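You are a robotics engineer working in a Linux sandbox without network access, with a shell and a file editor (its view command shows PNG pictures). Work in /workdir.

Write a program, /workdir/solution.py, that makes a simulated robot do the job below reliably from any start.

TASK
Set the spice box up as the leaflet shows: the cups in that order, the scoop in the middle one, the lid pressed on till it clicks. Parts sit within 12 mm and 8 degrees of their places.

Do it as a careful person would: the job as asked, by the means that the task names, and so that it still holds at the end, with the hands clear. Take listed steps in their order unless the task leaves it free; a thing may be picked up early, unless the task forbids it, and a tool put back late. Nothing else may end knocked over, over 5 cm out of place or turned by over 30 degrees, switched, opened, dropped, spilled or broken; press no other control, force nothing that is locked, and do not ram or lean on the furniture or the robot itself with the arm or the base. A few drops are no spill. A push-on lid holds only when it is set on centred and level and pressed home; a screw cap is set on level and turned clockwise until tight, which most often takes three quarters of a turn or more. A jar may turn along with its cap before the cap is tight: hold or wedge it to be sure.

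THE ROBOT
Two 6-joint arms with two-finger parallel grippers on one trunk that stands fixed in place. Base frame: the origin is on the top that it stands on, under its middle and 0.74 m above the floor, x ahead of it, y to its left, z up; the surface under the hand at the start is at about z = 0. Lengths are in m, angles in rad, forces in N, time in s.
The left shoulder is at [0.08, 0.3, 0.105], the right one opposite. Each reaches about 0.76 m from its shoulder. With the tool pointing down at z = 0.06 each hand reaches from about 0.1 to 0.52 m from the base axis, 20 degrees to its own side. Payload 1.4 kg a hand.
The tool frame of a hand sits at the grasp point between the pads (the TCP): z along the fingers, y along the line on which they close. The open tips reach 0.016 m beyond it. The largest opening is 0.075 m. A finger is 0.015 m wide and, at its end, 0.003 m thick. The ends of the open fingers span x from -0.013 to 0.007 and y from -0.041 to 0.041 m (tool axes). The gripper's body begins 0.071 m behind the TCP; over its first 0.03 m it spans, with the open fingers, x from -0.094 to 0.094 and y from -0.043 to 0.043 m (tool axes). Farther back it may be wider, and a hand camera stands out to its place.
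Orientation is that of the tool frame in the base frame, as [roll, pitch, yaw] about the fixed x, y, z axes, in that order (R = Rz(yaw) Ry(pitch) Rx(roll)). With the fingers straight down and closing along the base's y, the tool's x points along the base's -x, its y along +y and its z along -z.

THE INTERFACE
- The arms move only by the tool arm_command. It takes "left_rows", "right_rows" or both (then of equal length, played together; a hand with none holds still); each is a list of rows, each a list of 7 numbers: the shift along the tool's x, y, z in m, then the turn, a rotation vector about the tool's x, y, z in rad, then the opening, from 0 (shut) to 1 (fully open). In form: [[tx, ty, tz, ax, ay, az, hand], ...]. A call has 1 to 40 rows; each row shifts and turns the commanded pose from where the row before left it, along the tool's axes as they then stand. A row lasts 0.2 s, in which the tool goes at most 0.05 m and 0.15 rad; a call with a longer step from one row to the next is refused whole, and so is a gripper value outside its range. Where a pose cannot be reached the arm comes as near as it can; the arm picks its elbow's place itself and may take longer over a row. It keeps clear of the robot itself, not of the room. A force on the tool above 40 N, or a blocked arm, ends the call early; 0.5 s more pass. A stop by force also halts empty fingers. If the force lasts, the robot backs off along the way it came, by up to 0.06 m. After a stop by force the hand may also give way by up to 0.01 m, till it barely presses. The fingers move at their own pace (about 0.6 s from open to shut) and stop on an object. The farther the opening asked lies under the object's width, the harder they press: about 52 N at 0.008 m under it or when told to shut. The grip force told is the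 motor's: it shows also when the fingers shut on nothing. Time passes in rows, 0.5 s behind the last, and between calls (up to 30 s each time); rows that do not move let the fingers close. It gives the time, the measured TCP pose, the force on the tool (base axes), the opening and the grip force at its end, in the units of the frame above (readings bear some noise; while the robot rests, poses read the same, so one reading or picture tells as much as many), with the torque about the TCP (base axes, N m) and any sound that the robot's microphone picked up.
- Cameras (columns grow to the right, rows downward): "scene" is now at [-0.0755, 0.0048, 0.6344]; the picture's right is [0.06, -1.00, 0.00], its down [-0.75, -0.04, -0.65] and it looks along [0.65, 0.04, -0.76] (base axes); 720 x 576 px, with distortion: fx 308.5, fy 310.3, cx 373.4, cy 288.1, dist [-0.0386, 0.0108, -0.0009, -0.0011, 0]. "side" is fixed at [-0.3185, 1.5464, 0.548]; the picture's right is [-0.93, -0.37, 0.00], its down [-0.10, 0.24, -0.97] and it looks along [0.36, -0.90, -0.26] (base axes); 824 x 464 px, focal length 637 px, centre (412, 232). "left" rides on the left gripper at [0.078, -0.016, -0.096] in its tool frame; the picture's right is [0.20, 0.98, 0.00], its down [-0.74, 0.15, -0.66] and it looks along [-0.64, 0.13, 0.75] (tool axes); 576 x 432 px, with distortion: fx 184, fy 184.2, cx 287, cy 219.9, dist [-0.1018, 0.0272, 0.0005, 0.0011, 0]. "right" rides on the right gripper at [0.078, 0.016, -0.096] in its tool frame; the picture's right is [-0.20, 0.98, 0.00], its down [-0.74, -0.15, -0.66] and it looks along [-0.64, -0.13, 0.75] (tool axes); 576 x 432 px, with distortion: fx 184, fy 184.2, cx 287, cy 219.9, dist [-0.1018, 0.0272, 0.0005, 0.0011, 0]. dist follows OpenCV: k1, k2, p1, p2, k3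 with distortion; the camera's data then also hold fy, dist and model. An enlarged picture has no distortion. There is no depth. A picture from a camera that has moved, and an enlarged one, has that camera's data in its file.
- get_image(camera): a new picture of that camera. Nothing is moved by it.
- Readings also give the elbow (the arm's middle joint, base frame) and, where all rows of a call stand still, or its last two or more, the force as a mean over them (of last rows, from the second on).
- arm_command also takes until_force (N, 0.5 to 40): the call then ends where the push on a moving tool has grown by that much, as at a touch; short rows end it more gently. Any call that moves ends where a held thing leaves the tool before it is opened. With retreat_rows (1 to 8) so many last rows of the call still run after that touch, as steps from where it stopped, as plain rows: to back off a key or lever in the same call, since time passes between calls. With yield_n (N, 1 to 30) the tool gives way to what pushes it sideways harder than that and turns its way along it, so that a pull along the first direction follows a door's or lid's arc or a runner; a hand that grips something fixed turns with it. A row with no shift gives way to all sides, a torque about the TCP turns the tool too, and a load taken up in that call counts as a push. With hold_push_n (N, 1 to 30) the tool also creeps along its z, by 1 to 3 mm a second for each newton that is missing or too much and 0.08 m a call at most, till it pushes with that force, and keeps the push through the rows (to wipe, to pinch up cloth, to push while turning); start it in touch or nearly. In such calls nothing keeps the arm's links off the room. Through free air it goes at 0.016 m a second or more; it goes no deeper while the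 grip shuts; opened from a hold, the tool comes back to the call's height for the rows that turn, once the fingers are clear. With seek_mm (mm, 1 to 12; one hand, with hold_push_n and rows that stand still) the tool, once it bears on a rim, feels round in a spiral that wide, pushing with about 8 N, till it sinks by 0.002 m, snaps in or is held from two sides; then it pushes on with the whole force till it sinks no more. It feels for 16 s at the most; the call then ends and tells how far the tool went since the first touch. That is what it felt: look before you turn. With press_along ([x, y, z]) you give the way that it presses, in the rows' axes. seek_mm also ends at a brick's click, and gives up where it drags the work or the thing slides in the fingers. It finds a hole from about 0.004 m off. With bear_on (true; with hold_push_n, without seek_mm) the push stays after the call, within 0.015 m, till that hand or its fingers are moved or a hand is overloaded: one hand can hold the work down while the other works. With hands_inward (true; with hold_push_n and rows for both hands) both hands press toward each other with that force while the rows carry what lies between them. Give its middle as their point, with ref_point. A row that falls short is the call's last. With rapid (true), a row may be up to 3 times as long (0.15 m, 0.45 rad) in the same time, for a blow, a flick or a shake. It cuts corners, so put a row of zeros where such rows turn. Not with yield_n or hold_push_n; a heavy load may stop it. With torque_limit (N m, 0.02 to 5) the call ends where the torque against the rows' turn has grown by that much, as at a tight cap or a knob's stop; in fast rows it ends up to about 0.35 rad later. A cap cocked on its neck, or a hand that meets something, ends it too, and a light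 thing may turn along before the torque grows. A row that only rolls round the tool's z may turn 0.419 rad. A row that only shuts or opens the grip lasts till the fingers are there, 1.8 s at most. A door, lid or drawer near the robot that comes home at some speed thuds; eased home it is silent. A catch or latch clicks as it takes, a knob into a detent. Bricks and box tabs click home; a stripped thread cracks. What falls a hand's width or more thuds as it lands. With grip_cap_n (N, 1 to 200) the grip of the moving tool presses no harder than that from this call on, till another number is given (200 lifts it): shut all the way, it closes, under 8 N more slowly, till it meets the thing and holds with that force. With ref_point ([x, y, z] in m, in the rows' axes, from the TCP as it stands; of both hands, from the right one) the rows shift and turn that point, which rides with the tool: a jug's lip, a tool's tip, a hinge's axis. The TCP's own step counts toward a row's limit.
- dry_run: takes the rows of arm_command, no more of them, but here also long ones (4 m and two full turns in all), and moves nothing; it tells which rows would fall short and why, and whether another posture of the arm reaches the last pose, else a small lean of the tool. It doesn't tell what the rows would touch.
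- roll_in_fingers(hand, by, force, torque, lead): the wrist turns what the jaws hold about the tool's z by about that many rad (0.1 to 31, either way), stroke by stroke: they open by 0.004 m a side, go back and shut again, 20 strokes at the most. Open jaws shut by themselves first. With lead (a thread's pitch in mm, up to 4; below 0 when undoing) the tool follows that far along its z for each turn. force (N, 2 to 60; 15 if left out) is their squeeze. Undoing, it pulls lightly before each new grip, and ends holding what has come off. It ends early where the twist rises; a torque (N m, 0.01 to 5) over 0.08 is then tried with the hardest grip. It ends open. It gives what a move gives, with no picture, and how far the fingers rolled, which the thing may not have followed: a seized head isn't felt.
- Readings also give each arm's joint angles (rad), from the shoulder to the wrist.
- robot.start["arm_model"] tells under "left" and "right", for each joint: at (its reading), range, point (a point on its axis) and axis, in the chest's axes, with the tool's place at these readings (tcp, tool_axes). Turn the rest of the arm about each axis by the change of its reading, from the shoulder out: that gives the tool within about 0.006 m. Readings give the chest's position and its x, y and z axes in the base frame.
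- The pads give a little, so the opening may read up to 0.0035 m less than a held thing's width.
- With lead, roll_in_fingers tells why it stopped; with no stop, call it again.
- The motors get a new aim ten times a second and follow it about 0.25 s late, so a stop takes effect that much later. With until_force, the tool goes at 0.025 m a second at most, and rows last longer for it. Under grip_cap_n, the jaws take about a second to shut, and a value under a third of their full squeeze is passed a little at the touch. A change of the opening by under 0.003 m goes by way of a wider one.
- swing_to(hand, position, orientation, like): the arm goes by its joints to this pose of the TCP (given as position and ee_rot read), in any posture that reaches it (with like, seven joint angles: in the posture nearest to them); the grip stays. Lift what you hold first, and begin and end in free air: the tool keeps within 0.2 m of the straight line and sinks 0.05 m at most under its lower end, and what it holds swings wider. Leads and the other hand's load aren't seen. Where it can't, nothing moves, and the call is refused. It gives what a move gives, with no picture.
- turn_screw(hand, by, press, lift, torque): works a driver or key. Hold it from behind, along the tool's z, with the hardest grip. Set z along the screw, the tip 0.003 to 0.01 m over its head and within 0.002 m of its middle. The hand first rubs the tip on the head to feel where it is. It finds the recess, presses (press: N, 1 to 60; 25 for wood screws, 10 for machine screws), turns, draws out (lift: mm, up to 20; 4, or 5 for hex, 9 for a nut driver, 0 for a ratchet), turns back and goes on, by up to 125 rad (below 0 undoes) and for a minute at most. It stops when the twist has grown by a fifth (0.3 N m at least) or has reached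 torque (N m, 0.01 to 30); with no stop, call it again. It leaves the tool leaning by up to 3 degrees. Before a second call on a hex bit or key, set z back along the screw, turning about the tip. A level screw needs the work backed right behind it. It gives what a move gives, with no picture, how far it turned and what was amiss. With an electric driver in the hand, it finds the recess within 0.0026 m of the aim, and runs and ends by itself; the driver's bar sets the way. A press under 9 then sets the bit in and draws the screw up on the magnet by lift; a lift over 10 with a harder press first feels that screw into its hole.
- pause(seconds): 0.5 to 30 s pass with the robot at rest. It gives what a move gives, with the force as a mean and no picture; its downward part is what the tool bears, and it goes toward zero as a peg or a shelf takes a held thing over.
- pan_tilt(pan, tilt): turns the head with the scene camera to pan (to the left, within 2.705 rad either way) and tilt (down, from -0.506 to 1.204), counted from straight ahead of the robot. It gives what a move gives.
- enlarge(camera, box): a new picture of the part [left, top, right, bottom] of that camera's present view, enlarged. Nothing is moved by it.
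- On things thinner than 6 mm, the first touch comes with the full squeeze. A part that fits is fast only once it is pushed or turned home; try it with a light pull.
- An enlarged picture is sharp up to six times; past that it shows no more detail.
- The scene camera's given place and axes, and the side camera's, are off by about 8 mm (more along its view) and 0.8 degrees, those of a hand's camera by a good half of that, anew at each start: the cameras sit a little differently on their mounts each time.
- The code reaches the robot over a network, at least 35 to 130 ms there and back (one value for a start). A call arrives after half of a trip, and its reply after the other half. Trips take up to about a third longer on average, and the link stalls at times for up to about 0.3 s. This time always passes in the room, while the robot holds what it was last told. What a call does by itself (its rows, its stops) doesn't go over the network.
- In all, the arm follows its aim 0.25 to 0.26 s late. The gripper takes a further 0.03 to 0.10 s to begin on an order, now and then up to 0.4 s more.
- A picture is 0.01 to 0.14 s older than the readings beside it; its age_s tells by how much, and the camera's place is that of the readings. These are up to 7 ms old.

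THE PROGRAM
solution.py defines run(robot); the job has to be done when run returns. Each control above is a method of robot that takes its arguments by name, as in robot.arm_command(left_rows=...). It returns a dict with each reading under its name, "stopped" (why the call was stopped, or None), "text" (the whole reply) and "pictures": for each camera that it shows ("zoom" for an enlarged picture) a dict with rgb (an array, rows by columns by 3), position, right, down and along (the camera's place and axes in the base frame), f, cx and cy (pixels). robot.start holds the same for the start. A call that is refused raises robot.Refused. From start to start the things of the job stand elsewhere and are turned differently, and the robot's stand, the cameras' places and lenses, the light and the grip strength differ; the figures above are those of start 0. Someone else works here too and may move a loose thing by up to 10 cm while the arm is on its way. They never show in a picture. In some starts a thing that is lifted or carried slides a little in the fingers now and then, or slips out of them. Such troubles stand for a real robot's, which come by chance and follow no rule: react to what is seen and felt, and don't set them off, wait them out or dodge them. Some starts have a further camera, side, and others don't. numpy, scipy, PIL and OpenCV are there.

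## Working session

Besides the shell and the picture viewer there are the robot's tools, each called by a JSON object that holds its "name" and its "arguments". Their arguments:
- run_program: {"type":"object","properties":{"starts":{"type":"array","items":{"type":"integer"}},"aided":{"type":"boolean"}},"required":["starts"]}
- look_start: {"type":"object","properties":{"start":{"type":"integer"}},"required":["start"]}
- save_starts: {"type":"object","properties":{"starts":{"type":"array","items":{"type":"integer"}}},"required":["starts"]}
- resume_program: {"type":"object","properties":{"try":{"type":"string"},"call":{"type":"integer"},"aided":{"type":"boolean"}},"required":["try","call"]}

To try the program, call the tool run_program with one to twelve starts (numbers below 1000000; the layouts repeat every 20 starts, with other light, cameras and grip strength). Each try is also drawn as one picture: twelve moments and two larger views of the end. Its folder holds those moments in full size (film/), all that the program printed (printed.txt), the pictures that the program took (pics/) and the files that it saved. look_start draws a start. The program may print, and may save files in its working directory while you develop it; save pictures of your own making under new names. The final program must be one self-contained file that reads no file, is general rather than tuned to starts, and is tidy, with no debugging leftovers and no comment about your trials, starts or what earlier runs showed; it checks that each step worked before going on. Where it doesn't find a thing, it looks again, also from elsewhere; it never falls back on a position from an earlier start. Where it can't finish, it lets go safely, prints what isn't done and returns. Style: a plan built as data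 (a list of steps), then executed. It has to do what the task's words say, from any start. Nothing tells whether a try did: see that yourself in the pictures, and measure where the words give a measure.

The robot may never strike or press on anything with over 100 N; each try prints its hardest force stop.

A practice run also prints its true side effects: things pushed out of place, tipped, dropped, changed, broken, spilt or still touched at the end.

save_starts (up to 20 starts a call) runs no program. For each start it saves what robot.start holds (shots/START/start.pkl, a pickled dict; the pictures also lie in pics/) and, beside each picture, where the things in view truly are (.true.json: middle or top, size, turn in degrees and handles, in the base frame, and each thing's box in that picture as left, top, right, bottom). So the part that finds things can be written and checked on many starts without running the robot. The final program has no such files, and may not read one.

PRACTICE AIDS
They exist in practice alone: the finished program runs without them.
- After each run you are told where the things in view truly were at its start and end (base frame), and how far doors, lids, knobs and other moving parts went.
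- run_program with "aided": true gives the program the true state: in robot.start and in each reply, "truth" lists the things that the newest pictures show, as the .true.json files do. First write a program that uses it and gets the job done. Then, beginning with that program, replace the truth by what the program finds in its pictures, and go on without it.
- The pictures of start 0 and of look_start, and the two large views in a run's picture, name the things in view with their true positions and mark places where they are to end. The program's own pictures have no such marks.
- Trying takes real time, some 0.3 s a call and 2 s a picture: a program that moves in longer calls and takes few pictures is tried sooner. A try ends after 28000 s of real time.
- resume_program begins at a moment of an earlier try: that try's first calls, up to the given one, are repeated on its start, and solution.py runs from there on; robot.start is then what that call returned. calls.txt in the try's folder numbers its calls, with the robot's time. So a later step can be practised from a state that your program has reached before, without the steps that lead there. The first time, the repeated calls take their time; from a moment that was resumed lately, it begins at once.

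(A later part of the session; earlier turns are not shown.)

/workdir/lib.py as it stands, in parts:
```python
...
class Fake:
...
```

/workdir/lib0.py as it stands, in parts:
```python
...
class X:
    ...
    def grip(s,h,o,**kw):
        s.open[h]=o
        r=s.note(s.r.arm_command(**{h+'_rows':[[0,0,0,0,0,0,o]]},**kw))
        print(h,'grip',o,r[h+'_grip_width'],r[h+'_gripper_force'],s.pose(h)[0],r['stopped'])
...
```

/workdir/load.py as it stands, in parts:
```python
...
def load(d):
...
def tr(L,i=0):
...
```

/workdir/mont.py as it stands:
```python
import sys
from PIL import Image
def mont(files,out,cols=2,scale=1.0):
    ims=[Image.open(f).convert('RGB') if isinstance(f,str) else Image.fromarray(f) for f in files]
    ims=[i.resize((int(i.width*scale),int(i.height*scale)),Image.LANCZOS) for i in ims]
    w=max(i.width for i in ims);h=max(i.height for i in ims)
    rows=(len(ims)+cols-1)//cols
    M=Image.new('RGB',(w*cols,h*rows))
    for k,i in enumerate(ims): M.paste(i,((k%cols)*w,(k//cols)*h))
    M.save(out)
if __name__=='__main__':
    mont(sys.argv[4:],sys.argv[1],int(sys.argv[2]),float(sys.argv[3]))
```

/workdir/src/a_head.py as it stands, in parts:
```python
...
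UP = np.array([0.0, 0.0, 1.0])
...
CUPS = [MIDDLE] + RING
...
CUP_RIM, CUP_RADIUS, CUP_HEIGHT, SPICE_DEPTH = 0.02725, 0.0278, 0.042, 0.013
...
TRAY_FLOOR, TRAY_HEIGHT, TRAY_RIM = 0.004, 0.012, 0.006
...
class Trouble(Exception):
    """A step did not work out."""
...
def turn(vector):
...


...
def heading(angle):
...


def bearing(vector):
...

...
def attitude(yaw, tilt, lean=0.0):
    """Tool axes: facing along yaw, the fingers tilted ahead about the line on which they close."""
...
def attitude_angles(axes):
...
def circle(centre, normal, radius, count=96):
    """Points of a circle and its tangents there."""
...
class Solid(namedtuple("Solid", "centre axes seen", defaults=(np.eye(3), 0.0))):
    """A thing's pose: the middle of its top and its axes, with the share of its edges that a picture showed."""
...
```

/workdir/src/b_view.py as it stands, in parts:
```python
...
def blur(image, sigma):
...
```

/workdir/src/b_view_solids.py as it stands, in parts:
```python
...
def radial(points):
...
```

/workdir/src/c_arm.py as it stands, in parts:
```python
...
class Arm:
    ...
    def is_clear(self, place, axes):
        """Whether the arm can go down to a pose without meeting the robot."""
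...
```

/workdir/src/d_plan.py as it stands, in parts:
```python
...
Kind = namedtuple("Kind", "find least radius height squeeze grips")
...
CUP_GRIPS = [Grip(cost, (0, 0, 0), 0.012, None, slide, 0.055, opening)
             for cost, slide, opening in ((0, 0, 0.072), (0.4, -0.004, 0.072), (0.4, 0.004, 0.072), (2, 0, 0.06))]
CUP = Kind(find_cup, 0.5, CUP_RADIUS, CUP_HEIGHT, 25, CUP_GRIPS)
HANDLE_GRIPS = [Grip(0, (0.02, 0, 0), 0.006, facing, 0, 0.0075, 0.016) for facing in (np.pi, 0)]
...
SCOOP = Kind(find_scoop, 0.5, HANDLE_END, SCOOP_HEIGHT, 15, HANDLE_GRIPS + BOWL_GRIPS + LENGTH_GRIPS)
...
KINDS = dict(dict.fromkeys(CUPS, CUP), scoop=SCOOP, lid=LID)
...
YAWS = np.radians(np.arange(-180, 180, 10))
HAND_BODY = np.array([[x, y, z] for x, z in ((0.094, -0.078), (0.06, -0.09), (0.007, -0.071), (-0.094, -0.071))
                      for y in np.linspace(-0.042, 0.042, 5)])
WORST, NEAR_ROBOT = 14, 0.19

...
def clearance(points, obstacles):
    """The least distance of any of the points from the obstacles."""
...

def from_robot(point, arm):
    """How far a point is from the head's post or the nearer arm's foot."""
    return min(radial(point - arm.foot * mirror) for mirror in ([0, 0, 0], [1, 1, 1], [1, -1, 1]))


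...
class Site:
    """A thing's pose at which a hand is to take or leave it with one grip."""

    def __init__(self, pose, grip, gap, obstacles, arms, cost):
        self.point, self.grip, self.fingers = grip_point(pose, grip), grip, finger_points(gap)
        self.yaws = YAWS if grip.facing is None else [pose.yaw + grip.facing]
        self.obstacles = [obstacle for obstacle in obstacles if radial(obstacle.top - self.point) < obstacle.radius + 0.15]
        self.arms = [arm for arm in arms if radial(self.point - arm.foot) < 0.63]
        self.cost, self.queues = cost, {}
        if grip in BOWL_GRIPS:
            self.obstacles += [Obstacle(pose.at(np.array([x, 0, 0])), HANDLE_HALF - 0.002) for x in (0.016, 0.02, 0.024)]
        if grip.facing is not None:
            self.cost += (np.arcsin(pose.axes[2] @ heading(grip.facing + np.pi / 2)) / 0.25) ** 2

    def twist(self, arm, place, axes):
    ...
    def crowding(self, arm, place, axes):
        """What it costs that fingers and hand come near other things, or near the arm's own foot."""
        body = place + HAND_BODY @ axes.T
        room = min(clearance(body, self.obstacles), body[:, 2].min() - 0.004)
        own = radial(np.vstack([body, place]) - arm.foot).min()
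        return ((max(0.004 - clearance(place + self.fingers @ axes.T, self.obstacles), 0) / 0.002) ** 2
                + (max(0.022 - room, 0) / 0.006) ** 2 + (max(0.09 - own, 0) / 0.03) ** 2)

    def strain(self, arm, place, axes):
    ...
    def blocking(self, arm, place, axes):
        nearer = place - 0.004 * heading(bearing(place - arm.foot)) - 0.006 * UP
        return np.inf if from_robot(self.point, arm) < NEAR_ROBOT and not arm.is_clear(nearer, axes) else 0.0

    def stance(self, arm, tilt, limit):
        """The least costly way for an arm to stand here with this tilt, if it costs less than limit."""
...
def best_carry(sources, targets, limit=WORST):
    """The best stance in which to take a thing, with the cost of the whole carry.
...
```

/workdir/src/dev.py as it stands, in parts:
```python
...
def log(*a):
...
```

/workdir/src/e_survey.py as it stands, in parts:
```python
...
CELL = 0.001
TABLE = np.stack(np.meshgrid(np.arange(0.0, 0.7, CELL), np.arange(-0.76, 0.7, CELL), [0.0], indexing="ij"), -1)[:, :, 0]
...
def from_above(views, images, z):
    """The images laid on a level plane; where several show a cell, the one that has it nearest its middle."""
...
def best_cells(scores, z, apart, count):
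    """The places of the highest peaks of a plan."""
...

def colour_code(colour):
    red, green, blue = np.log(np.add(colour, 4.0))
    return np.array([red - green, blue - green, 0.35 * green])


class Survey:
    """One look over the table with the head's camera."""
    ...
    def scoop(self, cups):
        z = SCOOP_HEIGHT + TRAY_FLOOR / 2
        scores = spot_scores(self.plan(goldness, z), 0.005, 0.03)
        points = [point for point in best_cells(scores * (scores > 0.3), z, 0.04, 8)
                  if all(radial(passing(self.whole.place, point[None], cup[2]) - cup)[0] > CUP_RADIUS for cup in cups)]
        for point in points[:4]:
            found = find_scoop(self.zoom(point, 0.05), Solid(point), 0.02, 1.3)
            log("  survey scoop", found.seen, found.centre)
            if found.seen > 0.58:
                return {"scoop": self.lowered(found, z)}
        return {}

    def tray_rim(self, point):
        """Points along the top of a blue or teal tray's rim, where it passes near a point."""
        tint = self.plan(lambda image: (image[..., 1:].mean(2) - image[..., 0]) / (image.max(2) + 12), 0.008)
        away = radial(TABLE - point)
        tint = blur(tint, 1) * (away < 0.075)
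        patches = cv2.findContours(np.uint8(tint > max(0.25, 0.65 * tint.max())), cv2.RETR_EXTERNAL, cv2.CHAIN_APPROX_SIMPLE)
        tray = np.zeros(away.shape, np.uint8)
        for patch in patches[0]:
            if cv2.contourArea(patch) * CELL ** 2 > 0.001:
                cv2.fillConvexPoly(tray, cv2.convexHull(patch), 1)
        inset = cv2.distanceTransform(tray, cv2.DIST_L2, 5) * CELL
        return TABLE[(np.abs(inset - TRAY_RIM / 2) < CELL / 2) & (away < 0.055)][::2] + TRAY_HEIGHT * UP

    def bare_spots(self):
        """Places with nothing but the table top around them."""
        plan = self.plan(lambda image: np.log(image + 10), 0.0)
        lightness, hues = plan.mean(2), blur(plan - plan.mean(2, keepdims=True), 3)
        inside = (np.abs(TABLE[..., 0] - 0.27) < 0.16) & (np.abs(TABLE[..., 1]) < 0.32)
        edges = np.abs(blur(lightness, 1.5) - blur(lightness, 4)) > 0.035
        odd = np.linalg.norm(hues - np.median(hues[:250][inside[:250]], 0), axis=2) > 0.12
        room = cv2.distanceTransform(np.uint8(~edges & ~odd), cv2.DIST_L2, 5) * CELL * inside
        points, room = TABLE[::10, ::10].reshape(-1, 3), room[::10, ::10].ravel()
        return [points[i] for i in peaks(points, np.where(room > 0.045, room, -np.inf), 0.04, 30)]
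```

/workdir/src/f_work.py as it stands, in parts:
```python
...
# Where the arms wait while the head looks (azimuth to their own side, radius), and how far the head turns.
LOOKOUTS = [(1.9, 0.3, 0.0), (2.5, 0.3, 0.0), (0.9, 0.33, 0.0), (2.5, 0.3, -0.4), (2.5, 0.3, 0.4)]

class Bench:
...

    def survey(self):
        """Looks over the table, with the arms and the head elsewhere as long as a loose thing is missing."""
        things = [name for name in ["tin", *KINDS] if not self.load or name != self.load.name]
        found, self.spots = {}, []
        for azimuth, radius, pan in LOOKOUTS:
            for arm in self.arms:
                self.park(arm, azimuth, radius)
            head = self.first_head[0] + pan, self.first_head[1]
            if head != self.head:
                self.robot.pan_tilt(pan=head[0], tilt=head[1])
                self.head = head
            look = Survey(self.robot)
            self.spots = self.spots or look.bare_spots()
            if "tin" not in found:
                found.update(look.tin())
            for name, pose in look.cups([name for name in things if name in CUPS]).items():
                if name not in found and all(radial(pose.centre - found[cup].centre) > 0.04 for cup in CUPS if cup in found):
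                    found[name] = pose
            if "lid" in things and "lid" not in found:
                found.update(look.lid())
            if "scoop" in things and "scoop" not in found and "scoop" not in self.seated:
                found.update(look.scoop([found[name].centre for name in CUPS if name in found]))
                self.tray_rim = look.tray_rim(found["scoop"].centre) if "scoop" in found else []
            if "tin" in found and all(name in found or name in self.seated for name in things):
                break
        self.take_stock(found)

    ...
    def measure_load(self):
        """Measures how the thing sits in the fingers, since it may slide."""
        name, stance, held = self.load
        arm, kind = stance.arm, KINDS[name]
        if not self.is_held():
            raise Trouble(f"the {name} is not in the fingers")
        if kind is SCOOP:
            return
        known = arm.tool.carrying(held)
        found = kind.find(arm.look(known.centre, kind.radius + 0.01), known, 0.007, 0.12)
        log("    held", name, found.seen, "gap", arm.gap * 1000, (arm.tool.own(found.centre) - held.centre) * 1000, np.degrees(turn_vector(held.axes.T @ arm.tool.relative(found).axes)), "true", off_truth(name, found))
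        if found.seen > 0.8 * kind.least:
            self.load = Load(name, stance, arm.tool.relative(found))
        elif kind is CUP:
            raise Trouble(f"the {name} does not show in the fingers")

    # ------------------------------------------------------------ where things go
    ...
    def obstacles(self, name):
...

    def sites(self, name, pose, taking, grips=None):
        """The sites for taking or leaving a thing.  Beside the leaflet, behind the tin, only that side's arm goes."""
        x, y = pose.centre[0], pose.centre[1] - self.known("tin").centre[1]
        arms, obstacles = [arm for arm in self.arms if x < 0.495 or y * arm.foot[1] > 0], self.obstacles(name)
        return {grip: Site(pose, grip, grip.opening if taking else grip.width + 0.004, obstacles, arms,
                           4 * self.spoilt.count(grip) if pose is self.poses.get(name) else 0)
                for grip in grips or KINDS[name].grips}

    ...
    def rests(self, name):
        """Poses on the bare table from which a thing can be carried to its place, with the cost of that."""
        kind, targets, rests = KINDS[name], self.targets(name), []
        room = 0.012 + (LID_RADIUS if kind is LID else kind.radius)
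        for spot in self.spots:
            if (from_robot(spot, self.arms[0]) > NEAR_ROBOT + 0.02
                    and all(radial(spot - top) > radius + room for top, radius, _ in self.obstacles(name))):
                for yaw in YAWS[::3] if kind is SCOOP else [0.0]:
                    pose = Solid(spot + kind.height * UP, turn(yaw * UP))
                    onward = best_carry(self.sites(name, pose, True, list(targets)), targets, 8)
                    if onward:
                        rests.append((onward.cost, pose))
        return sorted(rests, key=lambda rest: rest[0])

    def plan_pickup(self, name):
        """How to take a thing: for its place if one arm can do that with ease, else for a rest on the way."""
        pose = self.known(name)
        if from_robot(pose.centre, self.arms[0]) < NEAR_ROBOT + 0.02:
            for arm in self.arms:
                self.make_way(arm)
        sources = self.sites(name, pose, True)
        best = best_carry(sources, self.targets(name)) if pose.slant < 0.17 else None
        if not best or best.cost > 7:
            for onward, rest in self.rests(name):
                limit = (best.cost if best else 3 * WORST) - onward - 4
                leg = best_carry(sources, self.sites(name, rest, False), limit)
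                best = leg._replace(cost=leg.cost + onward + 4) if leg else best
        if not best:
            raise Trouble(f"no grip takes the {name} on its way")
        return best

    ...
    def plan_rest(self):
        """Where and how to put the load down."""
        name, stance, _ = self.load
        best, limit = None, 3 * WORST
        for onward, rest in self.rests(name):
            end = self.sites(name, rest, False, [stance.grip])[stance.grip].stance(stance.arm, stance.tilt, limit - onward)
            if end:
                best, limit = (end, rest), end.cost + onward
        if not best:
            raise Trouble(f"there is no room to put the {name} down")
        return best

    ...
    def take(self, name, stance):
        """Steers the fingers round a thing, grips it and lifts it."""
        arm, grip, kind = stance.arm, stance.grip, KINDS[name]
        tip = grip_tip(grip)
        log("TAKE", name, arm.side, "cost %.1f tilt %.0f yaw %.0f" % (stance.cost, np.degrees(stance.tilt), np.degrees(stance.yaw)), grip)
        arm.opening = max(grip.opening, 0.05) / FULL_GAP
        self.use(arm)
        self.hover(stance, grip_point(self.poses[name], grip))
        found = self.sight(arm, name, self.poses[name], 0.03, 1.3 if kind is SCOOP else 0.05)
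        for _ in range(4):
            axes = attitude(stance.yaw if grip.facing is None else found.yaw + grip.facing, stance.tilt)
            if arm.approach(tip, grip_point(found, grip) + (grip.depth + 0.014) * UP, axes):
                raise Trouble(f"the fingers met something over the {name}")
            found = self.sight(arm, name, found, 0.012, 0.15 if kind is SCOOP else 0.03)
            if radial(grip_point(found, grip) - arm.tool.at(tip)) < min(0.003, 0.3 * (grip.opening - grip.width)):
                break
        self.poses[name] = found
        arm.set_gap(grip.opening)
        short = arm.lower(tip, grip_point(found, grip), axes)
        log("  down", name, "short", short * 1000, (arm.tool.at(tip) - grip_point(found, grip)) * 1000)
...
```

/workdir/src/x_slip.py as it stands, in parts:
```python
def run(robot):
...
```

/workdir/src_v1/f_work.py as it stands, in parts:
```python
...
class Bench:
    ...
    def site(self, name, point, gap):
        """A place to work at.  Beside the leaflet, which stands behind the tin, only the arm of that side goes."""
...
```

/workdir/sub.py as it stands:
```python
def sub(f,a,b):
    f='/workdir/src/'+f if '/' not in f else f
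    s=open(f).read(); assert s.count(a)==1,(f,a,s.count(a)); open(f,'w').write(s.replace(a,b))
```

View /workdir/shots/8/pics/000_scene.png

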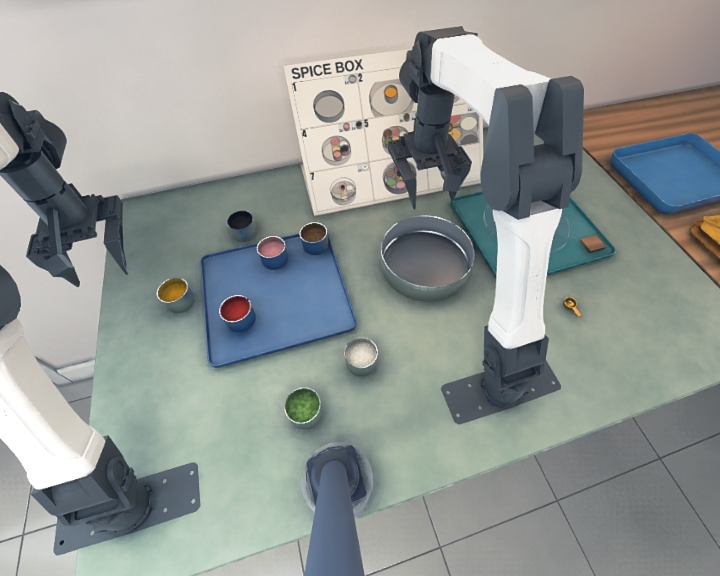

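```bash
cd /workdir && cat t26.py t27.py
```

```text
from lib import *
import collections
D=[]; why=collections.Counter()
for d in sorted(glob.glob('runs/01[458]_start*')):
    L,p=load(d); f=Fake(L,p); A={s:Arm(f,s) for s in ('left','right')}
    last=L[0][2]
    for n,kw,r in L[1:]:
        if n=='arm_command': last=r
        if n!='dry_run': continue
        side='left' if 'left_rows' in kw else 'right'; a=A[side]; a.note(last); pl,ax=a.read_pose
        for row in kw[side+'_rows']: pl=pl+ax@row[:3]; ax=ax@turn(row[3:6])
        rep=r.get(side+' hand would fall short','')
        blocked=str(len(kw[side+'_rows'])) in re.findall(r'\d+',rep.split('(')[0])
        if blocked: why[re.sub(r'[\d.]+','#',rep.split('(',1)[1])[:150]]+=1
        q=a.chain.solve(pl,ax); yaw,tilt,lean=attitude_angles(ax)
        D.append(dict(side=side,pl=pl,ax=ax,q=q,foot=a.foot,blocked=blocked,rep=rep,other=np.array(last[('left' if side=='right' else 'right')+'_position']),d=d,short=a.chain.shortfall(pl,ax)))
pickle.dump(D,open('dry.pkl','wb')); print(len(D),sum(x['blocked'] for x in D)); 
for k,v in why.most_common(8): print(v,k)
print([x['rep'] for x in D if x['blocked']][::200])
from lib import *
D=[x for x in pickle.load(open('dry.pkl','rb')) if 'other arm' not in x['rep'] and 'at its end' not in x['rep']]
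y=np.array([x['blocked'] for x in D])
def feats(x):
    pl,ax,foot=x['pl'],x['ax'],x['foot']
    wrist=pl-0.16*ax[:,2]; body=pl+HAND_BODY@ax.T
    return radial(wrist-foot), radial(np.vstack([body,pl])-foot).min(), radial(np.vstack([body,pl])).min(), radial(pl-foot), x['q'][2], x['q'][1]
F=np.array([feats(x) for x in D])
im=np.full((520,1500,3),255,np.uint8)
for j,(a,b,la) in enumerate(((0,1,'wrist-foot vs body-foot'),(2,1,'body-post vs body-foot'),(3,0,'tcp-foot vs wrist-foot'))):
    for k in range(0,31,5):
        cv2.line(im,(j*500+k*16,0),(j*500+k*16,500),(220,220,220)); cv2.line(im,(j*500,500-k*16),(j*500+480,500-k*16),(220,220,220))
    for f,bl in zip(F,y): 
        if f[a]<.3 and f[b]<.3: cv2.circle(im,(int(j*500+f[a]*1600),int(500-f[b]*1600)),2,(255,0,0) if bl else (0,0,255),-1)
    cv2.putText(im,la,(j*500+100,515),0,.5,(0,0,0))
Image.fromarray(im).save('m.png')
```

```bash
cd /workdir && cat > t28.py <<'E'
from lib import *
import collections
D=pickle.load(open('dry.pkl','rb'))
c=collections.Counter()
for x in D:
    pl,ax,foot=x['pl'],x['ax'],x['foot']; body=np.vstack([pl+HAND_BODY@ax.T,pl])
    own,post,oth=radial(body-foot).min(),radial(body).min(),radial(body-foot*[1,-1,1]).min()
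    near=own<0.125 or post<0.07 or oth<0.125
    why=re.sub(r'[\d.]+','#',x['rep'].split('(',1)[1])[:70] if x['blocked'] else ''
    c[(near,x['blocked'],why)]+=1
    if x['blocked'] and not near and c[(near,x['blocked'],why)]<12: print(x['d'],x['side'],pl.round(3),np.degrees(attitude_angles(ax)).round(),round(own,3),round(post,3),round(oth,3),x['other'],x['rep'][:200])
for k,v in c.most_common(): print(v,k)
print(D[0]['foot'])
E
python3 t28.py | cut -c1-330
```

```text
runs/015_start0 right [0.195 0.04  0.022] [-31.  13.  -3.] 0.323 0.103 0.178 [0.3899 0.0253 0.1261] row 12, 13, 14, 15 (row 12: the arm would meet the other arm; short by 0.013 m and 0.017 rad; another posture of the arm reaches the last pose)
runs/015_start0 right [0.163 0.087 0.023] [-1. 12. -2.] 0.35 0.074 0.166 [0.3899 0.0253 0.1261] row 12, 13, 14, 15, 16 (row 12: the arm would meet the other arm; short by 0.006 m and 0.0 rad; another posture of the arm reaches the last pose)
runs/015_start0 right [0.165 0.088 0.024] [-1.  6. -2.] 0.351 0.08 0.166 [0.3899 0.0253 0.1261] row 13, 14, 15, 16 (row 13: the arm would meet the other arm; short by 0.076 m and 0.122 rad; another posture of the arm reaches the last pose)
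runs/015_start0 right [0.166 0.075 0.022] [29. 11. -1.] 0.289 0.075 0.208 [0.3899 0.0253 0.1261] row 13, 14, 15, 16 (row 13: the arm would meet the other arm; short by 0.07 m and 0.14 rad; another posture of the arm reaches the last pose)
runs/015_start0 right [0.181 0.077 0.022] [-0. 18. -2.] 0.339 0.078 0.177 [0.3899 0.0253 0.1261] row 13, 14, 15, 16 (row 13: the arm would meet the other arm; short by 0.054 m and 0.087 rad; another posture of the arm reaches the last pose)
runs/015_start0 right [0.191 0.077 0.024] [178.  22.   3.] 0.348 0.136 0.19 [0.3899 0.0253 0.1261] row 13, 14, 15, 16 (row 13: the arm would meet the other arm; short by 0.038 m and 0.157 rad; another posture of the arm reaches the last pose)
runs/015_start0 right [0.183 0.078 0.023] [-1. 12. -2.] 0.34 0.084 0.177 [0.3899 0.0253 0.1261] row 13, 14, 15, 16 (row 13: the arm would meet the other arm; short by 0.062 m and 0.105 rad; another posture of the arm reaches the last pose)
runs/015_start0 right [0.19  0.076 0.023] [178.  16.   3.] 0.345 0.125 0.186 [0.3899 0.0253 0.1261] row 13, 14, 15, 16 (row 13: the arm would meet the other arm; short by 0.051 m and 0.209 rad; another posture of the arm reaches the last pose)
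runs/015_start0 right [0.18  0.077 0.021] [-0. 23. -2.] 0.339 0.074 0.177 [0.3899 0.0253 0.1261] row 13, 14, 15, 16 (row 13: the arm would meet the other arm; short by 0.042 m and 0.07 rad; another posture of the arm reaches the last pose)
runs/015_start0 right [0.186 0.065 0.023] [89.  6.  2.] 0.278 0.145 0.173 [0.3899 0.0253 0.1261] row 12, 13, 14, 15 (row 12: the arm would meet the other arm; short by 0.059 m and 0.157 rad; another posture of the arm reaches the last pose)
runs/015_start0 right [0.184 0.078 0.024] [-1.  6. -2.] 0.341 0.091 0.177 [0.3899 0.0253 0.1261] row 13, 14, 15, 16 (row 13: the arm would meet the other arm; short by 0.057 m and 0.087 rad; another posture of the arm reaches the last pose)
runs/015_start0 right [ 0.198 -0.02   0.022] [-31.  -1.  -3.] 0.276 0.1 0.247 [0.3899 0.0253 0.1261] row 13 (row 13: the arm would meet the other arm; short by 0.058 m and 0.0 rad; no clear posture reaches the last pose from here; it does with the tool turned by [0.262, 0.052, -0.017] rad about the b
runs/015_start0 right [0.181 0.079 0.024] [149.  -8.   3.] 0.349 0.123 0.142 [0.3899 0.0253 0.1261] row 12, 13, 14, 15, 16 (row 12: the arm would meet the other arm; short by 0.019 m and 0.07 rad; no clear posture reaches the last pose from here; it does with the tool turned by [0.227, -0.14, 0.035]
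runs/015_start0 right [ 0.188 -0.01   0.024] [ -2. -17.  -3.] 0.261 0.122 0.27 [0.3899 0.0253 0.1261] row 11, 12, 13 (row 11: the arm would meet the other arm; short by 0.033 m and 0.07 rad; no clear posture reaches the last pose from here; it does with the tool turned by [0.0, -0.262, 0.017] rad abou
runs/015_start0 right [0.178 0.082 0.025] [119.  -1.   3.] 0.311 0.158 0.153 [0.3899 0.0253 0.1261] row 12, 13, 14, 15, 16 (row 12: the arm would meet the other arm; short by 0.006 m and 0.017 rad; no clear posture reaches the last pose from here; it does with the tool turned by [0.122, -0.227, 0.0]
runs/015_start0 right [ 0.188 -0.002  0.022] [-32.  -9.  -3.] 0.287 0.101 0.235 [0.3899 0.0253 0.1261] row 11, 12, 13 (row 11: the arm would meet the other arm; short by 0.03 m and 0.052 rad; no clear posture reaches the last pose from here; it does with the tool turned by [0.227, -0.14, -0.035] rad ab
runs/015_start0 right [0.199 0.038 0.023] [-32.  -9.  -3.] 0.326 0.121 0.203 [0.3899 0.0253 0.1261] row 13, 14, 15 (row 13: the arm would meet the other arm; short by 0.061 m and 0.07 rad; no clear posture reaches the last pose from here; it does with the tool turned by [0.227, -0.14, -0.035] rad ab
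runs/015_start0 right [0.167 0.097 0.02 ] [29. 38. -1.] 0.302 0.071 0.189 [-0.0336  0.6075  0.2031] row 17 (row 17: the arm would meet the robot's body; short by 0.012 m and 0.0 rad; no clear posture reaches the last pose from here; it does with the tool turned by [-0.175, -0.105, -0.157] rad about 
runs/015_start1 left [ 0.134 -0.136  0.018] [-178.  -13.    2.] 0.397 0.099 0.125 [-0.0255 -0.5907  0.1998] row 18 (row 18: the arm would meet the robot's body; short by 0.014 m and 0.0 rad; no clear posture reaches the last pose from here; it does with the tool turned by [-0.175, -0.192, -0.035] rad about 
814 (np.False_, False, '')
767 (np.True_, False, '')
754 (np.True_, True, "row #: the arm would meet the robot's body; short by # m and # rad; no")
65 (np.False_, True, 'row #: the arm would meet the other arm; short by # m and # rad; anoth')
21 (np.True_, True, 'row #: the arm would meet the other arm; short by # m and # rad; anoth')
11 (np.True_, True, 'row #: joint # at its end (# is at the shoulder); short by # m and # r')
7 (np.True_, True, "row #: the arm would meet the robot's body; short by # m and # rad; an")
6 (np.False_, True, 'row #: the arm would meet the other arm; short by # m and # rad; no cl')
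2 (np.False_, True, "row #: the arm would meet the robot's body; short by # m and # rad; no")
[ 0.06   -0.3001  0.    ]
```

```bash
cd /workdir && python3 - <<'E'
from load import *
ims=[]
for s in (7,18,0,10,5):
    L,p=load(f'runs/013_start{s}'); ims.append(p[12]['rgb'])
L,p=load('runs/018_start1')
ks=[i for i,e in enumerate(L) if e[0]=='enlarge' and e[1]['camera']=='right']
import subprocess
print(subprocess.run("grep -E 'sight scoop|TAKE scoop' runs/018_start1/log.txt | head -5",shell=True,capture_output=True,text=True).stdout)
mont(ims,'m.png',3,0.8)
T=tr(L,0)
for n,t in tr(load('runs/013_start7')[0],0).items(): print(n,t['centre'],t['size'],t['yaw'])
E
```

```text
[392 446s] TAKE scoop right cost 17.4 tilt 20 yaw 98 Grip(cost=1.4, point=(0, 0, 0), depth=0.006, facing=np.float64(0.7853981633974483), slide=-0.004, width=0.024, opening=0.032)
[394 476s]   sight scoop 0.90895325 [  5.66 -20.11  -1.74] [-3.28 -1.47]
[396 482s]   sight scoop 0.684426 [ 1.89  8.69 -5.25] [-3.33 -3.22]
[398 484s]   sight scoop 0.69289094 [-0.24 -0.07  0.8 ] [-3.23 -3.07]
[534 501s] TAKE scoop right cost 17.4 tilt 20 yaw 98 Grip(cost=1, point=(0, 0, 0), depth=0.006, facing=np.float64(0.7853981633974483), slide=0, width=0.024, opening=0.032)

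round spice tin [0.367, 0.073, 0.025] [0.184, 0.184, 0.05] -95.0
turmeric cup [0.197, 0.176, 0.021] [0.057, 0.055, 0.042] 115.0
red chilli cup [0.44, 0.27, 0.025] [0.057, 0.055, 0.042] -176.0
coconut cup [0.162, 0.003, 0.021] [0.057, 0.055, 0.042] -47.0
mustard seed cup [0.286, 0.379, 0.025] [0.057, 0.055, 0.042] -90.0
pink salt cup [0.153, 0.344, 0.021] [0.057, 0.055, 0.042] 13.0
cardamom cup [0.547, 0.335, 0.021] [0.057, 0.055, 0.042] 153.0
cumin cup [0.37, 0.438, 0.025] [0.057, 0.055, 0.042] 15.0
spice scoop [0.29, -0.321, 0.018] [0.044, 0.023, 0.012] 93.0
spice tin lid [0.34, -0.159, 0.023] [0.193, 0.193, 0.037] -94.0
blue tray [0.369, 0.335, 0.006] [0.27, 0.26, 0.012] -90.0
teal tray [0.369, -0.19, 0.006] [0.28, 0.26, 0.012] -91.0
leaflet [0.633, 0.064, 0.133] [0.42, 0.193, 0.265] -91.0
blue basket [0.414, -0.688, 0.018] [0.22, 0.28, 0.035] 0.0
folded yellow t-shirt [0.183, -0.659, 0.03] [0.163, 0.178, 0.02] -89.0
```

View /workdir/m.png

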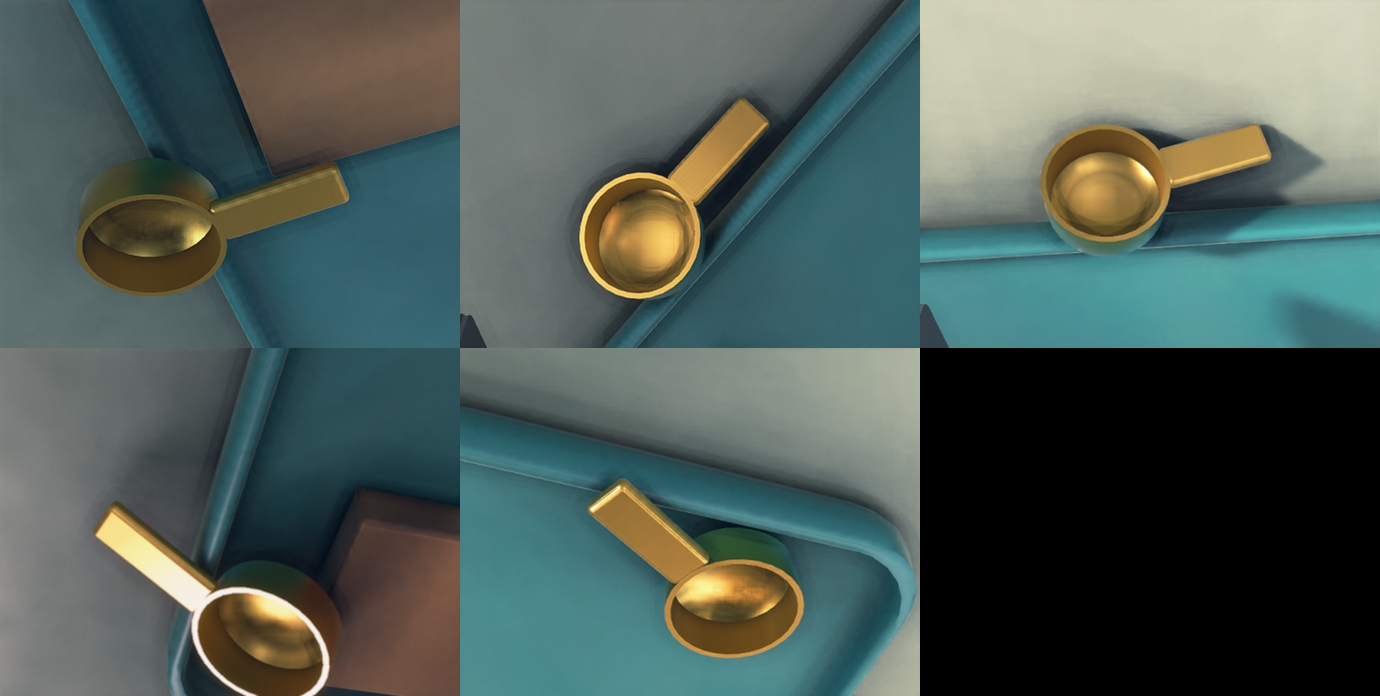

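```bash
cd /workdir && cat > e1.py <<'E'
from sub import sub
# ---- plan
sub('d_plan.py','''for cost, slide, opening in ((0, 0, 0.072), (0.4, -0.004, 0.072), (0.4, 0.004, 0.072), (2, 0, 0.06))]
CUP = Kind(find_cup, 0.5, CUP_RADIUS, CUP_HEIGHT, 25, CUP_GRIPS)''','''for cost, slide, opening in ((0, 0.004, 0.072), (0.6, 0, 0.072), (1.6, -0.004, 0.072), (2, 0.002, 0.061))]
CUP = Kind(find_cup, 0.5, CUP_RADIUS, CUP_HEIGHT, 10, CUP_GRIPS)''')
sub('d_plan.py','WORST, NEAR_ROBOT = 14, 0.19','WORST, COLLISION = 14, 12')
sub('d_plan.py','''def from_robot(point, arm):
    """How far a point is from the head's post or the nearer arm's foot."""
    return min(radial(point - arm.foot * mirror) for mirror in ([0, 0, 0], [1, 1, 1], [1, -1, 1]))
''','''def from_robot(points, arm):
    """How far points keep out of the zones round the head's post and the arms' feet in which a hand may be blocked."""
    zones = (0.0, 0.08), (arm.foot, 0.125), (arm.foot * [1, -1, 1], 0.135)
    return min(np.min(radial(points - middle)) - radius for middle, radius in zones)
''')
sub('d_plan.py','''    """A thing's pose at which a hand is to take or leave it with one grip."""

    def __init__(self, pose, grip, gap, obstacles, arms, cost):''','''    """A thing's pose at which a hand is to take or leave it with one grip.

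    Only at a site that cannot be avoided does the hand go near the robot itself, if a dry run lets it.
    """

    def __init__(self, pose, grip, gap, obstacles, arms, cost, avoidable):''')
sub('d_plan.py','self.cost, self.queues = cost, {}','self.cost, self.avoidable, self.queues = cost, avoidable, {}')
sub('d_plan.py','''        own = radial(np.vstack([body, place]) - arm.foot).min()
        return ((max(0.004 - clearance(place + self.fingers @ axes.T, self.obstacles), 0) / 0.002) ** 2
                + (max(0.022 - room, 0) / 0.006) ** 2 + (max(0.09 - own, 0) / 0.03) ** 2)
''','''        beside = clearance(place + self.fingers @ axes.T, self.obstacles)
        near = -from_robot(np.vstack([body, place]), arm)
        return ((max(0.004 - beside, 0) / 0.002) ** 2 + COLLISION * np.clip(-beside / 0.001, 0, 1)
                + (max(0.022 - room, 0) / 0.006) ** 2 + (max(near, 0) / 0.035) ** 2)
''')
sub('d_plan.py','What it costs that fingers and hand come near other things, or near the arm\'s own foot.','What it costs that fingers and hand come near other things, or near the robot.')
sub('d_plan.py','''        nearer = place - 0.004 * heading(bearing(place - arm.foot)) - 0.006 * UP
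        return np.inf if from_robot(self.point, arm) < NEAR_ROBOT and not arm.is_clear(nearer, axes) else 0.0
''','''        if from_robot(np.vstack([place + HAND_BODY @ axes.T, place]), arm) > 0:
            return 0.0
        nearer = place - 0.004 * heading(bearing(place - arm.foot)) - 0.006 * UP
        return 0.0 if not self.avoidable and arm.is_clear(nearer, axes) else np.inf
''')
# ---- survey
sub('e_survey.py','''def colour_code(colour):''','''def tray_tint(image):
    """How blue or teal a picture is."""
    return (image[..., 1:].mean(2) - image[..., 0]) / (image.max(2) + 12)


def colour_code(colour):''')
sub('e_survey.py','''        points = [point for point in best_cells(scores * (scores > 0.3), z, 0.04, 8)
''','''        points = [point for point in best_cells(scores * (scores > 0.3) * (TABLE[..., 0] < 0.55), z, 0.04, 8)
''')
sub('e_survey.py','if found.seen > 0.58:','if found.seen > 0.72:')
sub('e_survey.py','''        """Points along the top of a blue or teal tray's rim, where it passes near a point."""
        tint = self.plan(lambda image: (image[..., 1:].mean(2) - image[..., 0]) / (image.max(2) + 12), 0.008)
        away = radial(TABLE - point)
        tint = blur(tint, 1) * (away < 0.075)
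        patches = cv2.findContours(np.uint8(tint > max(0.25, 0.65 * tint.max())), cv2.RETR_EXTERNAL, cv2.CHAIN_APPROX_SIMPLE)
        tray = np.zeros(away.shape, np.uint8)
        for patch in patches[0]:
            if cv2.contourArea(patch) * CELL ** 2 > 0.001:
                cv2.fillConvexPoly(tray, cv2.convexHull(patch), 1)
''','''        """Points along the top of a tray's rim, where it passes near a point."""
        away = radial(TABLE - point)
        tint = blur(self.plan(tray_tint, 0.008), 1) * (away < 0.075)
        patches = cv2.findContours(np.uint8(tint > max(0.25, 0.65 * tint.max())), cv2.RETR_EXTERNAL, cv2.CHAIN_APPROX_SIMPLE)
        patches = [patch for patch in patches[0] if cv2.contourArea(patch) * CELL ** 2 > 0.0002]
        tray = np.zeros(away.shape, np.uint8)
        if patches:
            cv2.fillConvexPoly(tray, cv2.convexHull(np.vstack(patches)), 1)
''')
sub('e_survey.py','''        """Places with nothing but the table top around them."""
        plan = self.plan(lambda image: np.log(image + 10), 0.0)
        lightness, hues = plan.mean(2), blur(plan - plan.mean(2, keepdims=True), 3)
        inside = (np.abs(TABLE[..., 0] - 0.27) < 0.16) & (np.abs(TABLE[..., 1]) < 0.32)
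        edges = np.abs(blur(lightness, 1.5) - blur(lightness, 4)) > 0.035
        odd = np.linalg.norm(hues - np.median(hues[:250][inside[:250]], 0), axis=2) > 0.12
        room = cv2.distanceTransform(np.uint8(~edges & ~odd), cv2.DIST_L2, 5) * CELL * inside
''','''        """Places with nothing but the table top or a tray's floor around them."""
        plan = self.plan(lambda image: np.log(image + 10), 0.0)
        hues = blur(plan - plan.mean(2, keepdims=True), 3)
        inside = (np.abs(TABLE[..., 0] - 0.28) < 0.16) & (np.abs(TABLE[..., 1]) < 0.36)
        edges = np.abs(blur(plan, 1.5) - blur(plan, 4)).mean(2) > 0.035
        table = np.linalg.norm(hues - np.median(hues[:250][inside[:250]], 0), axis=2) < 0.12
        tray = blur(self.plan(tray_tint, 0.0), 3) > 0.25
        room = cv2.distanceTransform(np.uint8(~edges & (table | tray)), cv2.DIST_L2, 5) * CELL * inside
''')
sub('e_survey.py','np.where(room > 0.045, room, -np.inf), 0.04, 30)]','np.where(room > 0.045, room, -np.inf), 0.045, 40)]')
# ---- work
sub('f_work.py','LOOKOUTS = [(1.9, 0.3, 0.0), (2.5, 0.3, 0.0), (0.9, 0.33, 0.0), (2.5, 0.3, -0.4), (2.5, 0.3, 0.4)]',
 'LOOKOUTS = [(1.9, 0.3, 0.0), (0.0, 0.32, 0.0), (2.5, 0.3, 0.0), (0.9, 0.32, 0.0), (2.5, 0.3, -0.4), (2.5, 0.3, 0.4)]')
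sub('f_work.py','''    def survey(self):
        """Looks over the table, with the arms and the head elsewhere as long as a loose thing is missing."""
        things = [name for name in ["tin", *KINDS] if not self.load or name != self.load.name]
''','''    def survey(self):
        """Looks over the table, with the arms and the head elsewhere as long as a loose thing is missing."""
        due = KINDS if all(map(self.is_done, CUPS)) else [*CUPS, "lid"]
        things = [name for name in ["tin", *due] if not self.load or name != self.load.name]
''')
sub('f_work.py','''        elif kind is CUP:
            raise Trouble(f"the {name} does not show in the fingers")
''','')
sub('f_work.py','''    def sites(self, name, pose, taking, grips=None):''','''    def sites(self, name, pose, taking, grips=None, avoidable=False):''')
sub('f_work.py','''                           4 * self.spoilt.count(grip) if pose is self.poses.get(name) else 0)''','''                           4 * self.spoilt.count(grip) if pose is self.poses.get(name) else 0, avoidable)''')
sub('f_work.py','''            if (from_robot(spot, self.arms[0]) > NEAR_ROBOT + 0.02
                    and all(radial(spot - top) > radius + room for top, radius, _ in self.obstacles(name))):
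                for yaw in YAWS[::3] if kind is SCOOP else [0.0]:
                    pose = Solid(spot + kind.height * UP, turn(yaw * UP))
                    onward = best_carry(self.sites(name, pose, True, list(targets)), targets, 8)
''','''            if (from_robot(spot, self.arms[0]) > 0.05
                    and all(radial(spot - top) > radius + room for top, radius, _ in self.obstacles(name))):
                for yaw in YAWS[::3] if kind is SCOOP else [0.0]:
                    pose = Solid(spot + (kind.height + TRAY_FLOOR / 2) * UP, turn(yaw * UP))
                    onward = best_carry(self.sites(name, pose, True, list(targets), True), targets, 8)
''')
sub('f_work.py','if from_robot(pose.centre, self.arms[0]) < NEAR_ROBOT + 0.02:','if from_robot(pose.centre, self.arms[0]) < 0.13:')
sub('f_work.py','leg = best_carry(sources, self.sites(name, rest, False), limit)','leg = best_carry(sources, self.sites(name, rest, False, avoidable=True), limit)')
sub('f_work.py','''            end = self.sites(name, rest, False, [stance.grip])[stance.grip].stance(stance.arm, stance.tilt, limit - onward)
''','''            site = self.sites(name, rest, False, [stance.grip], True)[stance.grip]
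            end = site.stance(stance.arm, stance.tilt, limit - onward)
''')
sub('f_work.py','''        for _ in range(4):
            axes = attitude(stance.yaw if grip.facing is None''','''        if kind is SCOOP and len(self.tray_rim) and found.centre[2] > TRAY_HEIGHT + 0.0085:
            self.poses[name], self.tray_rim = found, []
            return self.take(name, self.plan_pickup(name))
        for _ in range(4):
            axes = attitude(stance.yaw if grip.facing is None''')
sub('f_work.py','''        """Steers the fingers round a thing, grips it and lifts it."""''','''        """Steers the fingers round a thing, grips it and lifts it.  A scoop on top of a tray's rim gets a new plan."""''')
sub('f_work.py','''        for _ in range(4):
            if not self.load:
                self.take''','''        if name not in self.poses and not self.load:
            self.survey()
        for _ in range(4):
            if not self.load:
                self.take''')
E
python3 e1.py && cat > t29.py <<'E'
from lib import *
import sys
ims=[]
for d in sys.argv[1:]:
    L,p=load('runs/'+d); k=[i for i,e in enumerate(L) if e[0]=='get_image'][0]
    f=Fake(L,p); f.i=k-1; S=Survey(f)
    im=np.clip(S.plan(lambda i:i,0),0,255).astype(np.uint8).copy()
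    for q in S.bare_spots(): cv2.circle(im,(int((q[1]+.76)*1000),int(q[0]*1000)),6,(255,0,255),-1)
    ims.append(im[::-1,::-1].copy())
mont(ims,'m.png',3,.42)
E
python3 t29.py 018_start1 018_start7 018_start18 018_start8 018_start10 018_start6 015_start0 015_start2 015_start4 015_start9 014_start3 014_start5
```

```text
(no output)
```

View /workdir/m.png

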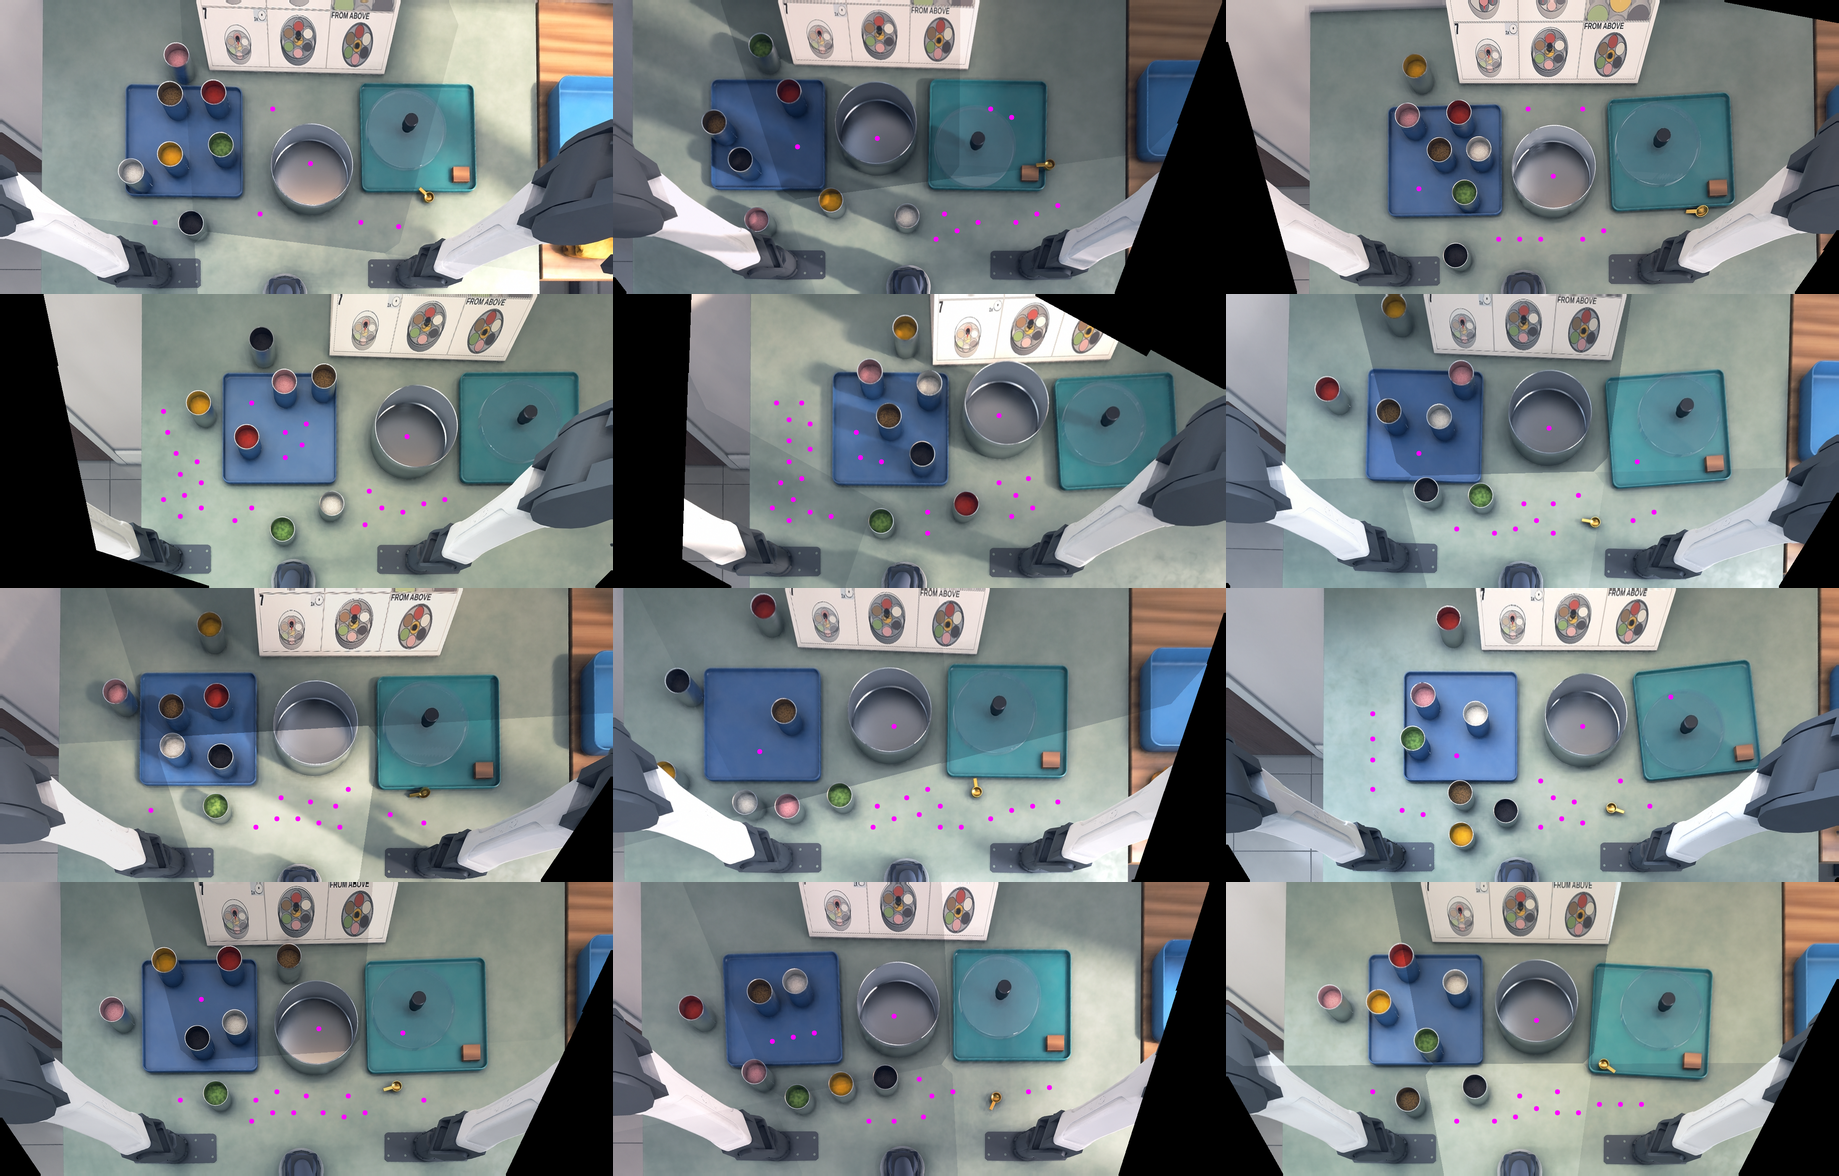

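```bash
cd /workdir && cat > e2.py <<'E'
from sub import sub
sub('e_survey.py','''        plan = self.plan(lambda image: np.log(image + 10), 0.0)
        hues''','''        colours = from_above([self.whole], [self.whole.image], 0.0)
        plan = np.log(colours + 10)
        hues''')
sub('e_survey.py','tray = blur(self.plan(tray_tint, 0.0), 3) > 0.25','tray = blur(tray_tint(colours), 3) > 0.25')
sub('e_survey.py','edges = np.abs(blur(plan, 1.5) - blur(plan, 4)).mean(2) > 0.035','edges = np.abs(blur(plan, 1.5) - blur(plan, 5)).mean(2) > 0.03')
E
python3 e2.py; python3 t29.py 018_start1 018_start7 018_start18 018_start8 018_start10 018_start6 015_start0 015_start2 015_start4 015_start9 014_start3 014_start5
```

```text
(no output)
```

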